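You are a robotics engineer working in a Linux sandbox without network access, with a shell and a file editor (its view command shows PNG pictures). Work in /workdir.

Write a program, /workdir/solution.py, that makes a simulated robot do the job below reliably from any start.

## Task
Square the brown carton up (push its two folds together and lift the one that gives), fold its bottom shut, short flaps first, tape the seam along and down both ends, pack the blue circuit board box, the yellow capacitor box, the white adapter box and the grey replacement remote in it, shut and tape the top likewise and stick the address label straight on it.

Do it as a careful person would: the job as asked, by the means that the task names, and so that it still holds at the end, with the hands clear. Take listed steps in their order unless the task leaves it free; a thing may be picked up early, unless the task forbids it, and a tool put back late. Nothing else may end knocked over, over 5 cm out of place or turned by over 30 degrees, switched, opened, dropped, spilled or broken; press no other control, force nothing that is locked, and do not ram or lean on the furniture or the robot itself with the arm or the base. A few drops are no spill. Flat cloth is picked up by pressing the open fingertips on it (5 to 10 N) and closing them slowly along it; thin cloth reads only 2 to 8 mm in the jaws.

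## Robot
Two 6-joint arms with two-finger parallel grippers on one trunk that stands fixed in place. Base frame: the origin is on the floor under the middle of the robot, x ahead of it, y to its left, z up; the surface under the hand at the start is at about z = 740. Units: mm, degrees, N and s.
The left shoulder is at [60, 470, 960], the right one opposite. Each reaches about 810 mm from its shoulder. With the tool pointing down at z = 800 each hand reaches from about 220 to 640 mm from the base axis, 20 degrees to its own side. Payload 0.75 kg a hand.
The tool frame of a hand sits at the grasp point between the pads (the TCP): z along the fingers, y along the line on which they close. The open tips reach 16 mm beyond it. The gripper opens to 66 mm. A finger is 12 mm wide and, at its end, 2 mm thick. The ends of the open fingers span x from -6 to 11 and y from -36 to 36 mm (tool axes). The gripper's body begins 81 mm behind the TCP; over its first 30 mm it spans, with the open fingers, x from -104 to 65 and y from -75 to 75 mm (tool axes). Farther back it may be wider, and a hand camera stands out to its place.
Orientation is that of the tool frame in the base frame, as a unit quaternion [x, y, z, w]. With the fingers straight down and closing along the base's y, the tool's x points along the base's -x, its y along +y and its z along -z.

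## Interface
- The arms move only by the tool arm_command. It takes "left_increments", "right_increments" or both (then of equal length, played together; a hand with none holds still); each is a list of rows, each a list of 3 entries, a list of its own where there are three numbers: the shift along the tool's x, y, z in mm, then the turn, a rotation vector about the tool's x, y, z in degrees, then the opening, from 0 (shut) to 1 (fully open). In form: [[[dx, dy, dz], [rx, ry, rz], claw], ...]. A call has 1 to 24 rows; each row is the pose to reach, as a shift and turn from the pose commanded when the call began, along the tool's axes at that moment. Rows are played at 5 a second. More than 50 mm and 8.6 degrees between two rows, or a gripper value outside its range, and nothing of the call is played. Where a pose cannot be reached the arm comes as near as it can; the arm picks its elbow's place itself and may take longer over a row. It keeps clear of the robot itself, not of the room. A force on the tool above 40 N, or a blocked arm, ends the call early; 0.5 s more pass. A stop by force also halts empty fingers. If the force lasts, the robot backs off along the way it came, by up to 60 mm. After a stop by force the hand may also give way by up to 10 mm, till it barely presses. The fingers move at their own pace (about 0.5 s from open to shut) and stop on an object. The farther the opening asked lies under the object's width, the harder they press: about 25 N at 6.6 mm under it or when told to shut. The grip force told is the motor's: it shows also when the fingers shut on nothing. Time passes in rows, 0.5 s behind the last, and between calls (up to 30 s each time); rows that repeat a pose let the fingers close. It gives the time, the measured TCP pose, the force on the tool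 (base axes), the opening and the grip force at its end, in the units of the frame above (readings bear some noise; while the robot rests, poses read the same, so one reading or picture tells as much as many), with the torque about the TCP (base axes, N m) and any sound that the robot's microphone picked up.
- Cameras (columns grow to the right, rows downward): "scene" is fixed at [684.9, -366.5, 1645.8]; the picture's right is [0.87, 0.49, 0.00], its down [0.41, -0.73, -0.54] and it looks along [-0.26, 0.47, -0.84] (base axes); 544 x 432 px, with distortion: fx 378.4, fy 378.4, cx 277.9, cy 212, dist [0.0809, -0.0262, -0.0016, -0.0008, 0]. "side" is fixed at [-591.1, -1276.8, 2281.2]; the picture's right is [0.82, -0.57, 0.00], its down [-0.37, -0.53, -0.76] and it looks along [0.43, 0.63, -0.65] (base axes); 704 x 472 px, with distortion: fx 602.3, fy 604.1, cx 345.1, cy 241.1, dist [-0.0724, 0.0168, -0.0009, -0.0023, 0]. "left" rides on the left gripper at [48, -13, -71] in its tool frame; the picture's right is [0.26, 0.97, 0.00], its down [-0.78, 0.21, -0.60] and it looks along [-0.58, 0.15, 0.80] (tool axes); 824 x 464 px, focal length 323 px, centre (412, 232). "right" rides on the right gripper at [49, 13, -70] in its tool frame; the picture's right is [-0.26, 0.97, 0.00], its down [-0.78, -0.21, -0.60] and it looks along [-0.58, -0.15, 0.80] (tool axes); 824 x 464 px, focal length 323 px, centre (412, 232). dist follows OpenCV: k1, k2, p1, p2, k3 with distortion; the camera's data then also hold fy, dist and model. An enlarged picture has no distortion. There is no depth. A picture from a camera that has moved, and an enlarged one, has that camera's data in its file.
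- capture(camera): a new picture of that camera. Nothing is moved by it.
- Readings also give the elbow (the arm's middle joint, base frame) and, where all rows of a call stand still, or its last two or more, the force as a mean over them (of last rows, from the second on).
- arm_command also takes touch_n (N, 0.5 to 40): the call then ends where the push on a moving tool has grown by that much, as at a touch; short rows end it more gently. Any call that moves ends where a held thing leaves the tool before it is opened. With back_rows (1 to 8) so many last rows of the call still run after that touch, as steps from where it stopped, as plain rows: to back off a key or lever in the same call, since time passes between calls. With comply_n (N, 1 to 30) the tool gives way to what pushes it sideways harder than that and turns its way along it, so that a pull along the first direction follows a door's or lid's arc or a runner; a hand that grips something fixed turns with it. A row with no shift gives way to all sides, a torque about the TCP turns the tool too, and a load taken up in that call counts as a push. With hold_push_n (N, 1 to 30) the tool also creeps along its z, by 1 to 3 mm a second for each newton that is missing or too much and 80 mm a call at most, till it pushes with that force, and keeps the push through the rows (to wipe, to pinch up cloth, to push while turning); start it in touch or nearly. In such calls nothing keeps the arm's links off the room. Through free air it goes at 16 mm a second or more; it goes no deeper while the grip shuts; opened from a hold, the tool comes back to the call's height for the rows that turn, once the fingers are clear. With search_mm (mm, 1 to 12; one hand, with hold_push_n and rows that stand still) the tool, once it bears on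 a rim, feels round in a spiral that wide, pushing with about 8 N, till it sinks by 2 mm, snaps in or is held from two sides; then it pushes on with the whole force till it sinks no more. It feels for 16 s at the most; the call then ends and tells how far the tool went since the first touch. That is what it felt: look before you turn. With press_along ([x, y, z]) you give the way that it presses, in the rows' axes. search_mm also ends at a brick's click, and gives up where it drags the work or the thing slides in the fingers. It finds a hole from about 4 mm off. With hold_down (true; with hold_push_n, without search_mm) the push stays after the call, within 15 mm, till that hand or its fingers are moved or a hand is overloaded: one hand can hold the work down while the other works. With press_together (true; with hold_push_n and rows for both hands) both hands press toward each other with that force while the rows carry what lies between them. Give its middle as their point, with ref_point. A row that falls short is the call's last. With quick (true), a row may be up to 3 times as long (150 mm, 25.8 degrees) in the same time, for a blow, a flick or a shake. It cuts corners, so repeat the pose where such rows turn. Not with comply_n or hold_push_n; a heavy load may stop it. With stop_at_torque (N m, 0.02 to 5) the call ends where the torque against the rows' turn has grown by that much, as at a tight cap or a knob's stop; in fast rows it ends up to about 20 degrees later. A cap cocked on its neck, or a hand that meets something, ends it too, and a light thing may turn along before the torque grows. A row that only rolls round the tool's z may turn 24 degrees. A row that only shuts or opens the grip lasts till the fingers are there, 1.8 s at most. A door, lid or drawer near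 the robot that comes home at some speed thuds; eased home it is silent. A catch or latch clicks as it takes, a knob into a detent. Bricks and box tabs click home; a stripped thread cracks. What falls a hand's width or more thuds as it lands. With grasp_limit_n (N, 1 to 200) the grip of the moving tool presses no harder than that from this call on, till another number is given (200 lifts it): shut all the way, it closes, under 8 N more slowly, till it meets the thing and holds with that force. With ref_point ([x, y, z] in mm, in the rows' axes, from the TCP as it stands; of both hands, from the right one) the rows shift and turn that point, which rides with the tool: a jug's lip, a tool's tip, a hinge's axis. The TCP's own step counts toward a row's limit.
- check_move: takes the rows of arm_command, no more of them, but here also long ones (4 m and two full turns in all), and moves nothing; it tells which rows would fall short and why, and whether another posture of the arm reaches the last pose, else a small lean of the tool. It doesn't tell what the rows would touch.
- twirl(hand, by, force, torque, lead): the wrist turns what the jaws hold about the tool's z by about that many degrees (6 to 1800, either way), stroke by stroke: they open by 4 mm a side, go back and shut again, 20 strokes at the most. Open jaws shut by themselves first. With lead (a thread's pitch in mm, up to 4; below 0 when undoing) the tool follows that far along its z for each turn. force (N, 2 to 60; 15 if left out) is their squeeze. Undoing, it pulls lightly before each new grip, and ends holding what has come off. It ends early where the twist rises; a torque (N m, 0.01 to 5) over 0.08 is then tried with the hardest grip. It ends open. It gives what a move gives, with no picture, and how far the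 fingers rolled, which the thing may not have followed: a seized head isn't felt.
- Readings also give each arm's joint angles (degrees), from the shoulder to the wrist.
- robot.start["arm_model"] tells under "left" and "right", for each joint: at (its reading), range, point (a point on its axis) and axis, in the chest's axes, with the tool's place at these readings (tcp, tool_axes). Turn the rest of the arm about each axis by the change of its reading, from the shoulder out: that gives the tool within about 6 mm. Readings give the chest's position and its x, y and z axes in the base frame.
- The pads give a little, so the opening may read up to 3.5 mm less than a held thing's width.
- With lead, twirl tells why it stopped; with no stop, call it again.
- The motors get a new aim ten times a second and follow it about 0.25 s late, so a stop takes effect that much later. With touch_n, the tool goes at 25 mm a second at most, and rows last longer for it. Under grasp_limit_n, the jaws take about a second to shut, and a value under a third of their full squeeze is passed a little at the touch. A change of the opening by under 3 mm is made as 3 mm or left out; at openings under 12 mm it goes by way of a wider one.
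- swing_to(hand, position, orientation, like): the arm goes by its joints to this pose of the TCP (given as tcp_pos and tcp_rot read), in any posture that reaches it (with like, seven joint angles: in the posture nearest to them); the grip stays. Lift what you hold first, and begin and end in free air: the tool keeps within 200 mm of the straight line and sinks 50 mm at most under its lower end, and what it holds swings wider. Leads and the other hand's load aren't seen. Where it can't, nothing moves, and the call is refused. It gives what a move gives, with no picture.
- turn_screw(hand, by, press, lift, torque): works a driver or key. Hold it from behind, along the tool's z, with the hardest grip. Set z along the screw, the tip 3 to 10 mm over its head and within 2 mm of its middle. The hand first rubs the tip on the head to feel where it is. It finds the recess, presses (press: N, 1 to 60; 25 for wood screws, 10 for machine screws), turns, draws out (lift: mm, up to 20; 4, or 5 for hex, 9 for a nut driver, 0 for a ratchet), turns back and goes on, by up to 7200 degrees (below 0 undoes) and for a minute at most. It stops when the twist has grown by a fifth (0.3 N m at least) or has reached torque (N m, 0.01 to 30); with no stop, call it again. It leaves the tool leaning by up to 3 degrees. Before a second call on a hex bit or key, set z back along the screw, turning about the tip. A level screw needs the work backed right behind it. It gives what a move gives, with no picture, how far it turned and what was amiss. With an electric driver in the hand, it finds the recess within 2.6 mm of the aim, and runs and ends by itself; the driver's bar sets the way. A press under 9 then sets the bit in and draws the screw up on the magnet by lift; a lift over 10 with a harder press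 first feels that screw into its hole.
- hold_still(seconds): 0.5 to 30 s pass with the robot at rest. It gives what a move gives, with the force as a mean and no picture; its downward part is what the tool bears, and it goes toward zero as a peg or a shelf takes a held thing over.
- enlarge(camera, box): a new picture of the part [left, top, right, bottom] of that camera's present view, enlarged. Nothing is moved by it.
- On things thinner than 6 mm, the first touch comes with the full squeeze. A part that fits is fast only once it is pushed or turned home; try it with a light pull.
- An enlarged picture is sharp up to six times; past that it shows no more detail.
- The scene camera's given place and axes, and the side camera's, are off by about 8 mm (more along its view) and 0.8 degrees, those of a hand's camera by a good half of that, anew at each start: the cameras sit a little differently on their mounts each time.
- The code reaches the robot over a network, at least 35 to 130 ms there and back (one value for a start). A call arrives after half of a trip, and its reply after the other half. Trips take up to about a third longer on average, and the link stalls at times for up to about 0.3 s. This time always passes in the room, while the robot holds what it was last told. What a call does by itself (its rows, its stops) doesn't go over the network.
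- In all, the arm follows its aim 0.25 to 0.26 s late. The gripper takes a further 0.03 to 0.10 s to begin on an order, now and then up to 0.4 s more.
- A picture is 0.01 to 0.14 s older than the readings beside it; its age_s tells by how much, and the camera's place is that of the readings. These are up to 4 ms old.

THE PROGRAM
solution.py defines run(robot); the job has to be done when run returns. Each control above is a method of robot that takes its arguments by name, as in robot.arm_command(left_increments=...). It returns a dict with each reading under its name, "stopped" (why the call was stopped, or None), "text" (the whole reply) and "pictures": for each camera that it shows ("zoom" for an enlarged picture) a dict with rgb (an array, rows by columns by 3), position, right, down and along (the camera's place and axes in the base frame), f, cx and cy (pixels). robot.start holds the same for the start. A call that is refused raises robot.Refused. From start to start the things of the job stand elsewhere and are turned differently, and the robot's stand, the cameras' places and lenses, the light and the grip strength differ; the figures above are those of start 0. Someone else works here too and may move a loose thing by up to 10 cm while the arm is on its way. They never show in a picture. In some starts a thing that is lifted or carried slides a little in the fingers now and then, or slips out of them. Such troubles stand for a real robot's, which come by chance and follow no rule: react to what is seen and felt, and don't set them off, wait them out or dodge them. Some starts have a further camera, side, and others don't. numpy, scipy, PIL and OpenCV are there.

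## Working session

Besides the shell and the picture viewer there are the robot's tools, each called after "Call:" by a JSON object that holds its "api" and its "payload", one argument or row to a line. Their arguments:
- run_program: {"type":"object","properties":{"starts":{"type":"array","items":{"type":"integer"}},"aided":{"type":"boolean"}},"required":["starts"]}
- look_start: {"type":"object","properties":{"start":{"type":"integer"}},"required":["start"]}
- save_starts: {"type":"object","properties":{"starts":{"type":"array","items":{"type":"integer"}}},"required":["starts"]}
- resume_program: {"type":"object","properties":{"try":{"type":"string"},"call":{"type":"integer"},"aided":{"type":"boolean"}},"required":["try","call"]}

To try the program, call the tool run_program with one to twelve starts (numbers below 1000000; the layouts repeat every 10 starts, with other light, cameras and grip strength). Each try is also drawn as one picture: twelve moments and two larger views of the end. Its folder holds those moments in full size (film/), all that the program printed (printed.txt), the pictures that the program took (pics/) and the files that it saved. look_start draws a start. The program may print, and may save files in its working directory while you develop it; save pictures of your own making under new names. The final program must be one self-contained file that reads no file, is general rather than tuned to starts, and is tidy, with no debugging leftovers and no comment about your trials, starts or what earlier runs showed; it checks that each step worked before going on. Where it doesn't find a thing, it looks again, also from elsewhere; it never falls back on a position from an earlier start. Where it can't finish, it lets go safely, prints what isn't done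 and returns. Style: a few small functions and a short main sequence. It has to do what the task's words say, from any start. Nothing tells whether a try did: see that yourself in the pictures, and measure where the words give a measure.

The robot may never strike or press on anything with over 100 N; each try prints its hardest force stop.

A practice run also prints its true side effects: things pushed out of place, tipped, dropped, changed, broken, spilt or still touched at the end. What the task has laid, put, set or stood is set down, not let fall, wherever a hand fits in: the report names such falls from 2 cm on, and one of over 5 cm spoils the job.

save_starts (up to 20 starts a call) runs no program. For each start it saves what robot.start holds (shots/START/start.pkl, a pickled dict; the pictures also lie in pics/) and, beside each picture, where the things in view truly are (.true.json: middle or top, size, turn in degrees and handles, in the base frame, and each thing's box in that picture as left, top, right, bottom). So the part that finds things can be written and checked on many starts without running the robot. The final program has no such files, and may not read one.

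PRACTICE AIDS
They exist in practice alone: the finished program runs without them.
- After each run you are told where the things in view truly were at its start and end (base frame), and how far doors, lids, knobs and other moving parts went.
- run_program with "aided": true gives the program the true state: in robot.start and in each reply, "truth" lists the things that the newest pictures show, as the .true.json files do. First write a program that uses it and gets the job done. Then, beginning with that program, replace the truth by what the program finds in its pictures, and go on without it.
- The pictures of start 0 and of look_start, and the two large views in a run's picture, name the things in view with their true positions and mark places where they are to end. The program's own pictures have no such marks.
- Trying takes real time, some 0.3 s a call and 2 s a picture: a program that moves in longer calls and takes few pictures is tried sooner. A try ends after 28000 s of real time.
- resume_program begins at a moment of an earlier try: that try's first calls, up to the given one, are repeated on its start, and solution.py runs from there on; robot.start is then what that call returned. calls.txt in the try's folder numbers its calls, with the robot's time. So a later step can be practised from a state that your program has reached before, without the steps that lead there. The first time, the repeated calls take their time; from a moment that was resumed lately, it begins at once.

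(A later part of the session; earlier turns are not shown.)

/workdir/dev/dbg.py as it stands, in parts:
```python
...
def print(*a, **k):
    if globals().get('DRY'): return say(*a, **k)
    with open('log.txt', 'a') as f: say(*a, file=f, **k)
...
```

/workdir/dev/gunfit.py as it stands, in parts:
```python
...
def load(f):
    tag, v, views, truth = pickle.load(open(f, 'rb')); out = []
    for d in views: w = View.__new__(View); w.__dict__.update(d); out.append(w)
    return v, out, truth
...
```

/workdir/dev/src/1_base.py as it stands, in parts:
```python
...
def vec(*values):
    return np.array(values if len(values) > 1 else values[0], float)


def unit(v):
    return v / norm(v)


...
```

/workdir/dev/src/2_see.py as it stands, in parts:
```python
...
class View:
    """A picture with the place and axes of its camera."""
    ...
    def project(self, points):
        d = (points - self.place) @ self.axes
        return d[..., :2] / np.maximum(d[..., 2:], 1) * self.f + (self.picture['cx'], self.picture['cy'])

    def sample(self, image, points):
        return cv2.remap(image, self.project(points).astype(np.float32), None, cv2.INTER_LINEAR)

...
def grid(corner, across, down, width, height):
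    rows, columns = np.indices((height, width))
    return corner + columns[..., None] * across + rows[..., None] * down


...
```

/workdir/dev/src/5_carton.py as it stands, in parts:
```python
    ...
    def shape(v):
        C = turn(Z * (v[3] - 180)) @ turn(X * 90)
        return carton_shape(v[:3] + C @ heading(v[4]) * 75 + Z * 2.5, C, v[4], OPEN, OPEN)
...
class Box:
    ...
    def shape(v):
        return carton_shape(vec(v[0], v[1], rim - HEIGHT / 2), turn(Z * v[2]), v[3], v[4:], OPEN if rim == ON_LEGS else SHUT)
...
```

View /tmp/m.png

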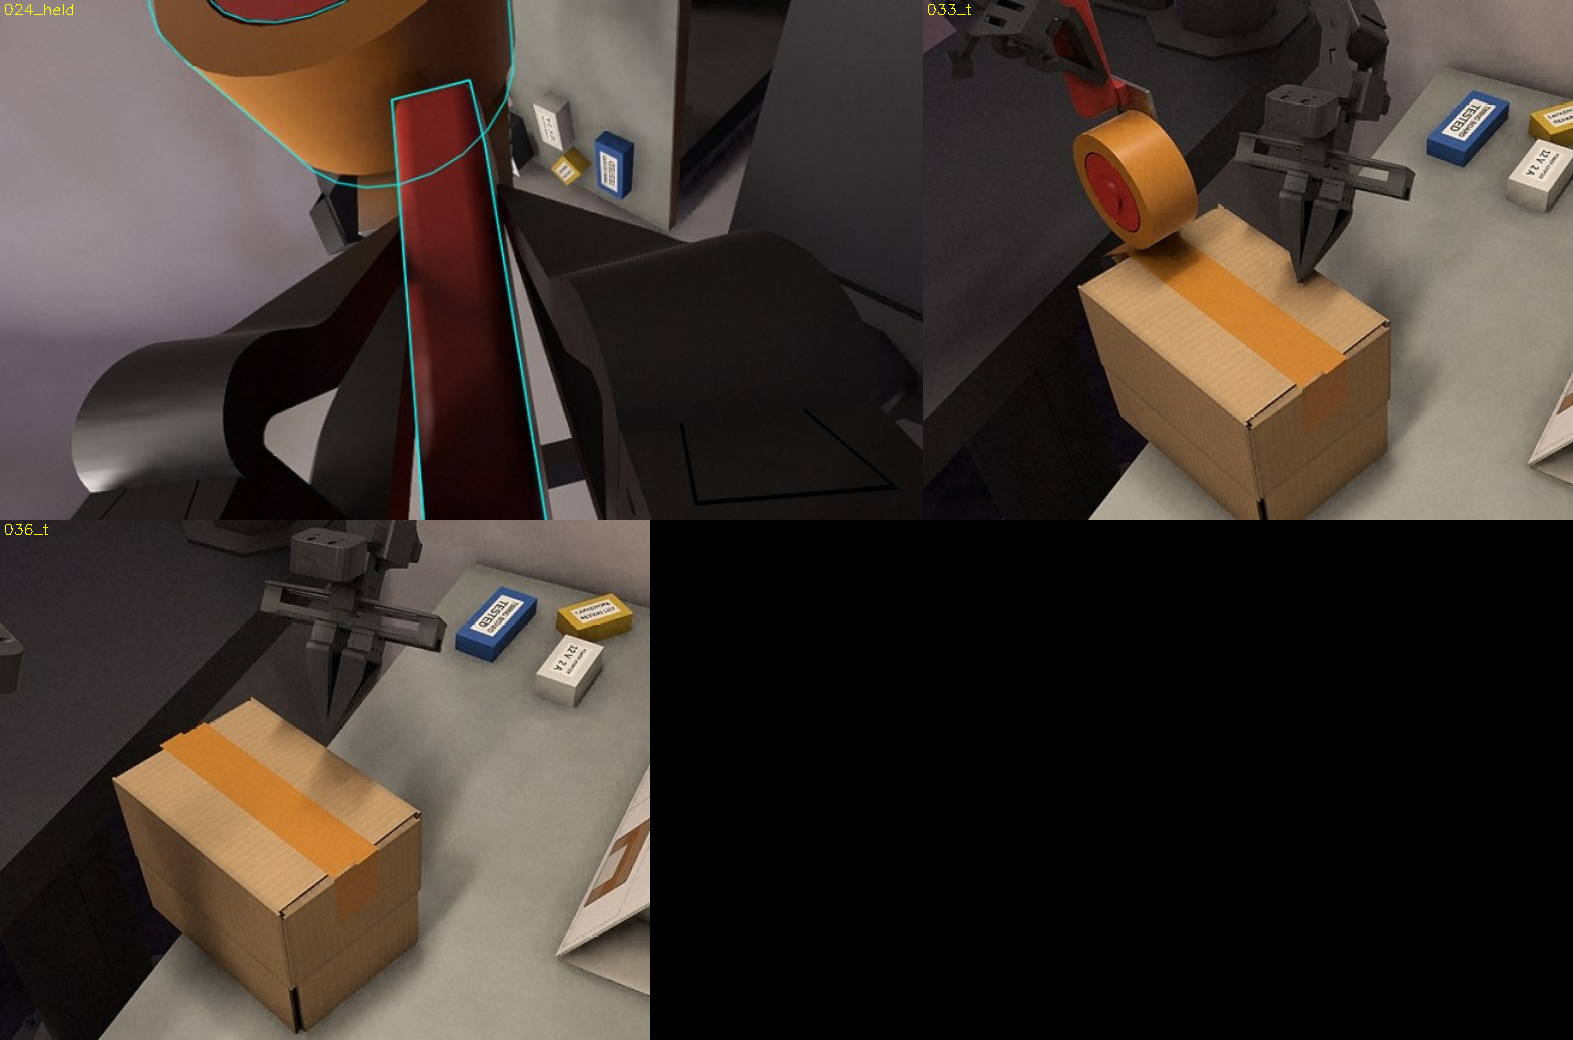

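```bash
cd /workdir/dev; grep -n "^def " steps.py | cut -c1-90 | tr '\n' ';'; echo; sed -n '/^def pack/,/^def [a-oq-z]/p' steps.py; cat e12.py e13.py; python3 - <<'E'
import json,glob
for s in range(10):
    T={}
    for f in glob.glob(f'/workdir/shots/{s}/pics/*.true.json'):
        for t in json.load(open(f))['things']: T[t['name']]=t
    print(s, *[f"{n.split()[0][:3]}{[int(v) for v in T[n]['centre'][:2]]}{T[n]['yaw']:.0f}" for n in ('blue circuit board box','yellow capacitor box','white adapter box','grey replacement remote','address label','red tape gun') if n in T])
    if s==0: print([ (n,t.get('centre'),t.get('size')) for n,t in T.items() if not n.startswith('brown')])
E
```

```text
1:def fake(b, name, **kw):;6:def gun_at(O, G, F=None, Rg=GRIP_R): return W(O + G @ GRIP_P, G @ Rg, None, F);7:def GG(az, be): return rot(Z, az - 90) @ np.column_stack([-Z, X, -Y]) @ rot(Z, be);8:def gun(b, tag):;13:def take_gun(b, O, yaw):;17:def park_gun(b):;26:def carton(b):;29:def drag(b):;35:def open_carton(b):;51:def stand_up(b):;62:def standing(b, tag='c', save=False):;68:def diag(a): return np.sqrt(220**2 + 150**2 + 2 * 220 * 150 * np.cos(np.radians(a)));69:def squeeze(b, to=143):;84:def wall(b, tag, save=False):;87:def vblock(c, u, a, F=None, back=0, dz=0):;93:def lying(b, tag):;98:def hz(az): return rot(Z, az) @ X;99:def azim(u): return np.degrees(np.arctan2(u[1], u[0]));100:def lying(b, tag):;106:def stand_up(b, c1, az1):;115:def upright(b, tag, save=False):;126:def poke(P, d, t, claw=0, F=None):;128:def on_flap(c, d, half, rim, phi, rho, side=0):;132:def wait(b, s):;134:def short_flaps(b, rim=917, to=135, hold=90):;144:def long_flaps(b, rim=921, hold=60):;152:def straddle(b, rim=925, at=75):;156:def gun_true(b):;160:def fetch_gun(b):;166:def gun_pose(b, G0):;174:def regrip(b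, G0):;177:def gat(b, O, G, F=None): Rg, pg = b.mem['grip']; return W(O + G @ pg, G @ Rg, None, F;178:def shower(b, c, u, n):;184:def put_gun(b):;190:def clamp(c, az, roll, pitch, gap=0, F=0, off=0):;197:def both(b, *ways, **kw): return b.move([w[0] for w in ways], [w[1] for w in ways], **;198:def box(b, tag, save=False):;205:def splay(b, c, d, half, rim, hands, to=100):;216:def thing(b, name):;218:def pack(b, h, name, P, xdir, lean=None, floor=748, depth=15):;227:def carry(b, c1, az1):;235:def tape(b, c, u, top, show):;252:def lhand(P, d, pitch, claw=None, F=None):;
def pack(b, h, name, P, xdir, lean=None, floor=748, depth=15):
    t = thing(b, name); L, w, H = t['size']; p = A(t['centre']); p[2] = 740 + H - depth + 16
    R = min((frame(-Z, x=hz(t['yaw'] + k)) for k in (0, 180)), key=lambda R: abs(ik(h, p, R)[0][5]))
    b.travel(h, p + Z * 70, R, 1); b.go(h, W(p), step=15); b.go(h, W(claw=0)); b.go(h, W(p + Z * 60), step=15); b.br('got', h)
    R = frame(-Z, x=xdir); dz = 0
    if lean is not None: R = mat(lean) @ R; r = np.radians(np.linalg.norm(lean)); dz = w / 2 * np.sin(r) + (H - depth) * (np.cos(r) - 1)
    q = P + Z * (floor + H - depth + dz) - R[:, 2] * 16
    top = q - R[:, 2] * 50 + Z * 100; b.travel(h, top, R, high=1000); b.go(h, W(q - R[:, 2] * 50), W(q - R[:, 2] * 20), step=20); b.go(h, W(q - Z * 2), step=5); b.br('down', h); print(thing(b, name)); b.snap(name.split()[0], h)
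    b.go(h, W(claw=(w + 7) / 66)); b.go(h, W(q - R[:, 2] * 50), W(top), step=15); print(thing(b, name))
def carry(b, c1, az1):
def main(b):
    c, u = A(466, 100, 0), hz(28); n = np.cross(u, Z); top = 848
    p, R = b.pose('right'); print('drift', p - b.R.p)
    G = rot(Z, 0); O = A(466, -152, 769) - G @ A(-141.5, 50.5, 0); p1 = b.R.p; p2 = O + G @ GRIP_P + Z * 130
    b.go('right', *[W(p2 + (p1 - p2) * k + Z * 30 * np.sin(k * np.pi), rot(Z, -115 * k) @ rot(Y, 54 * min(1, 2 * k)) @ GRIP_R) for k in np.linspace(1, 0, 11)[1:]])
    regrip(b, G); b.go('right', gat(b, O + Z * 40, G)); b.R.load = Z * 0; b.go('right', gat(b, O - Z * 5, G, -Z * 3), step=6); gun(b, 'down')
    b.go('right', W(claw=0.8)); b.go('right', W(b.R.p + Z * 100), step=20); gun(b, 'home'); b.travel('right', A(330, -330, 1000), DOWN)
    d = hz(17); E = A(614, 496, 815) - d * 57
    def hand(P, d, pitch, claw=None, F=None):
        z = d * np.cos(np.radians(pitch)) - Z * np.sin(np.radians(pitch)); return W(P - z * 16, frame(z, x=np.cross(d, Z) * SG), claw, F)
    def show(tag):
        b.st(tag, ('scene', 'left'), False); print(b.truth.get('address label')); b.zoom(tag, b.L.p + b.L.R[:, 2] * 50, 45); b.snap(tag, 'left')
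    b.travel('left', *hand(E - d * 50 + Z * 25, d, 35)[:2], 0.6, high=950); b.go('left', hand(E + d * 14, d, 35), step=8); show('at')
    b.go('left', W(claw=0)); show('shut'); b.br('shut', 'left')
    b.go('left', hand(E - d * 20 + Z * 10, d, 30), step=5); show('pull')
    b.go('left', hand(E - d * 100 + Z * 60, d, 30), step=10); show('off'); b.go('left', hand(E - d * 120 + Z * 100, d, 10)); show('level')
SG = -1
def main(b):
    c, u = A(466, 99, 0), hz(27.5); n = np.cross(u, Z); top = 848
    b.zoom('leaflet', A(724, 163, 873), 75)
    def show(tag, pic=True):
        b.st(tag, ('scene', 'left'), False); t = b.truth.get('address label')
        if t: e = A(t['centre']) - c; print('  label', A(e @ u, e @ n, e[2]), t['yaw'], t['tilt'], t['foot_top_z'])
        if pic: b.zoom(tag, c + Z * 860, 55)
    E = c - u * 52 - n * 25 + Z * top
    b.go('left', lhand(b.L.p + Z * 90, hz(17), 15), lhand(E + Z * 120, u, 15)); show('over')
    for z, p in ((50, 15), (30, 20), (15, 25), (5, 30)): b.go('left', lhand(E + Z * z, u, p), step=5); show(f'z{z}')
    Q = c - u * 0 - n * 25 + Z * (top + 2); d = hz(85)
    b.travel('right', *poke(Q + Z * 40, d, 55)[:3], high=950); b.go('right', poke(Q, d, 55, 0, -Z * 8), step=5); show('pressed')
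    b.go('left', W(claw=0.2)); b.go('left', W(b.L.p - u * 30 + Z * 3), step=4); show('out'); b.go('left', W(b.L.p - u * 40 + Z * 80))
    b.go('right', poke(Q - u * 50, d, 55, 0, -Z * 8), step=5); b.go('right', W(b.R.p + Z * 40)); b.travel('right', A(330, -330, 1000), DOWN); show('done')
0 blu[421, 536]1 yel[404, 434]-85 whi[517, 406]-98 gre[389, -308]-174 add[603, 457]-85 red[474, -123]-7
[('blue circuit board box', [421.0, 536.0, 753.0], [125.0, 55.0, 26.0]), ('yellow capacitor box', [404.0, 434.0, 755.0], [85.0, 50.0, 30.0]), ('white adapter box', [517.0, 406.0, 757.0], [90.0, 52.0, 34.0]), ('grey replacement remote', [389.0, -308.0, 749.0], [150.0, 42.0, 19.0]), ('address label', [603.0, 457.0, 815.0], [76.0, 114.0, 0.0]), ('red tape gun', [474.0, -123.0, 769.0], [307.0, 125.0, 58.0]), ('label feeder', [629.0, 460.0, 777.0], [120.0, 118.0, 75.0])]
1 blu[374, 432]-88 yel[481, 403]22 whi[512, 499]14 gre[482, -283]-173 add[688, 493]-123 red[497, -148]11
2 blu[407, 483]-96 yel[521, 541]51 whi[526, 425]-94 gre[469, -316]173 add[679, 530]-93 red[502, -151]0
3 blu[353, 543]30 yel[340, 414]-103 whi[496, 416]-49 gre[451, -303]-15 add[614, 496]-73 red[466, -152]0
4 blu[347, 505]112 yel[499, 377]68 whi[491, 510]-87 gre[446, -279]-151 add[638, 473]-58 red[414, -108]-6
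5 blu[491, 545]180 yel[353, 436]43 whi[509, 401]-34 gre[486, -249]-179 add[653, 466]-111 red[462, -117]9
6 blu[369, 466]-83 yel[471, 470]-104 whi[558, 489]-82 gre[599, -285]-13 add[665, 526]-114 red[512, -129]-13
7 blu[336, 538]1 yel[385, 432]24 whi[535, 427]-117 gre[392, -286]-144 add[645, 498]-76 red[439, -129]-5
8 blu[409, 531]-24 yel[395, 393]-31 whi[513, 410]-62 gre[383, -254]172 add[653, 489]-105 red[442, -138]0
9 blu[363, 502]-114 yel[492, 550]-37 whi[484, 421]-75 gre[468, -314]9 add[672, 475]-90 red[511, -140]0
```

```bash
cd /workdir/dev; ls /workdir/runs/053*/ /workdir/runs/053*/pics | tr '\n' ' ' | cut -c1-900; echo; grep -h "label" /workdir/runs/053*/printed.txt | cut -c1-200; grep -h "address" /workdir/runs/052*/printed.txt | cut -c1-220; python3 - <<'E'
import json,glob
T={}
for f in glob.glob('/workdir/shots/[0-9]/pics/*.true.json'):
    for t in json.load(open(f))['things']: T[t['name']]=t
print([n for n in T if not n.startswith('brown')])
print([t for n,t in T.items() if 'goal' in n or 'inside' in n or 'label' in n])
E
cp $(ls /workdir/runs/053*/*leaflet* | head -1) /tmp/m.png
```

```text
/workdir/runs/053_start3/: 00_leaflet.png 01_over.png 02_z50.png 03_z30.png 04_z15.png 05_z5.png 06_pressed.png 07_out.png 08_done.png calls.txt film film.png log.pkl pics printed.txt solution.py  /workdir/runs/053_start3/pics: 795_left.json 795_left.png 796_scene.json 796_scene.png 797_zoom.json 797_zoom.png 799_scene.json 799_scene.png 800_left.json 800_left.png 801_scene.json 801_scene.png 802_zoom.json 802_zoom.png 804_scene.json 804_scene.png 805_left.json 805_left.png 806_scene.json 806_scene.png 807_zoom.json 807_zoom.png 809_scene.json 809_scene.png 810_left.json 810_left.png 811_scene.json 811_scene.png 812_zoom.json 812_zoom.png 814_scene.json 814_scene.png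 815_left.json 815_left.png 816_scene.json 816_scene.png 817_zoom.json 817_zoom.png 819_scene.json 819_scene.png 820_left.json 820_left.png 821_scene.json 821_scene.png 822_zoom.json 822_zoom.png 825_scene.json 825_scene.png 

  label [ -9.9 -26.5 939. ] -62.0 33 [910.0, 967.0]
  label [ -9.4 -25.2 870. ] -61.0 29 [845.0, 896.0]
  label [ -5.9 -23.4 861. ] -61.0 17 [845.0, 878.0]
  label [ -5.4 -24.2 854. ] -61.0 2 [845.0, 863.0]
  label [ -5.9 -23.4 851. ] -61.0 2 [845.0, 858.0]
  label [ -5.9 -23.4 851. ] -61.0 1 [845.0, 858.0]
  label [ -8.1 -23.4 845. ] -61.0 0 [845.0, 845.0]
  label [ -8.1 -23.4 845. ] -61.0 0 [845.0, 845.0]
{'name': 'address label', 'centre': [614.0, 496.0, 815.0], 'size': [76.0, 114.0, 0.0], 'yaw': -73.0, 'tilt': 0, 'foot_top_z': [814.0, 816.0]}
{'name': 'address label', 'centre': [615.0, 497.0, 819.0], 'size': [76.0, 114.0, 0.0], 'yaw': -72.0, 'tilt': 2, 'foot_top_z': [815.0, 823.0]}
{'name': 'address label', 'centre': [581.0, 489.0, 822.0], 'size': [76.0, 114.0, 0.0], 'yaw': -71.0, 'tilt': 25, 'foot_top_z': [805.0, 838.0]}
{'name': 'address label', 'centre': [497.0, 461.0, 837.0], 'size': [76.0, 114.0, 0.0], 'yaw': -71.0, 'tilt': 45, 'foot_top_z': [798.0, 876.0]}
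{'name': 'address label', 'centre': [487.0, 457.0, 891.0], 'size': [76.0, 114.0, 0.0], 'yaw': -71.0, 'tilt': 27, 'foot_top_z': [868.0, 915.0]}
['blue circuit board box', 'yellow capacitor box', 'white adapter box', 'grey replacement remote', 'address label', 'red tape gun', 'label feeder']
[{'name': 'brown carton inside', 'top': [391.0, 206.0, 818.0], 'size': [208.0, 138.0], 'yaw': -74.0}, {'name': 'address label', 'centre': [688.0, 493.0, 815.0], 'size': [76.0, 114.0, 0.0], 'yaw': -123.0, 'tilt': 0, 'foot_top_z': [814.0, 816.0], 'box': [397, 334, 485, 383]}, {'name': 'label feeder', 'centre': [629.0, 460.0, 777.0], 'size': [120.0, 118.0, 75.0], 'yaw': -85.0, 'tilt': 0, 'foot_top_z': [740.0, 815.0], 'box': [318, 240, 434, 356]}]
```

View /tmp/m.png

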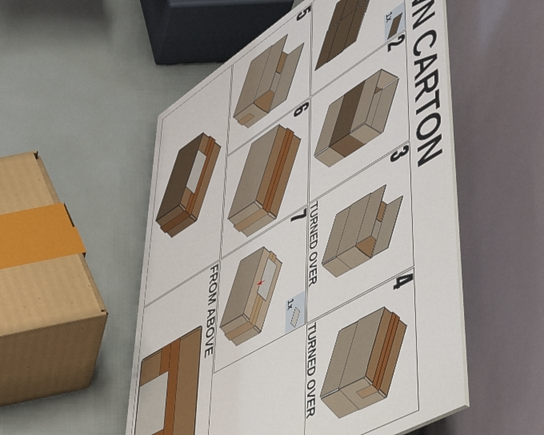

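```bash
cd /workdir/dev; python3 - <<'E'
import glob, json
exec(''.join(open(f).read() for f in sorted(glob.glob('src/*.py'))[:2]))
best_=[]
for f in sorted(glob.glob('/workdir/runs/061_start5/pics/*.json'))[:34]:
    j=json.load(open(f))
    if 'true' in f or j.get('dist'): continue
    im=cv2.imread(f[:-5]+'.png'); j['rgb']=im
    try: v=View(j)
    except Exception as e: print(f,e,list(j)); break
    c=vec(700,60,810); s=v.project(c); d=norm(v.place-c)
    if 60<s[0]<im.shape[1]-60 and 40<s[1]<im.shape[0]-40: best_.append((d/v.f,f,v))
best_.sort(key=lambda b:b[0]); ims=[]
for d,f,v in best_[:2]:
    print(f,d); ims.append(v.sample(v.rgb,grid(vec(810,350,1060),-Y*.6,unit(vec(-0.42,0,-1))*.6,750,600)))
cv2.imwrite('/tmp/m.png',np.hstack(ims))
E
```

```text
/workdir/runs/061_start5/pics/120_zoom.json 0.6648772055433562
/workdir/runs/061_start5/pics/059_left.json 1.200886958038365
```

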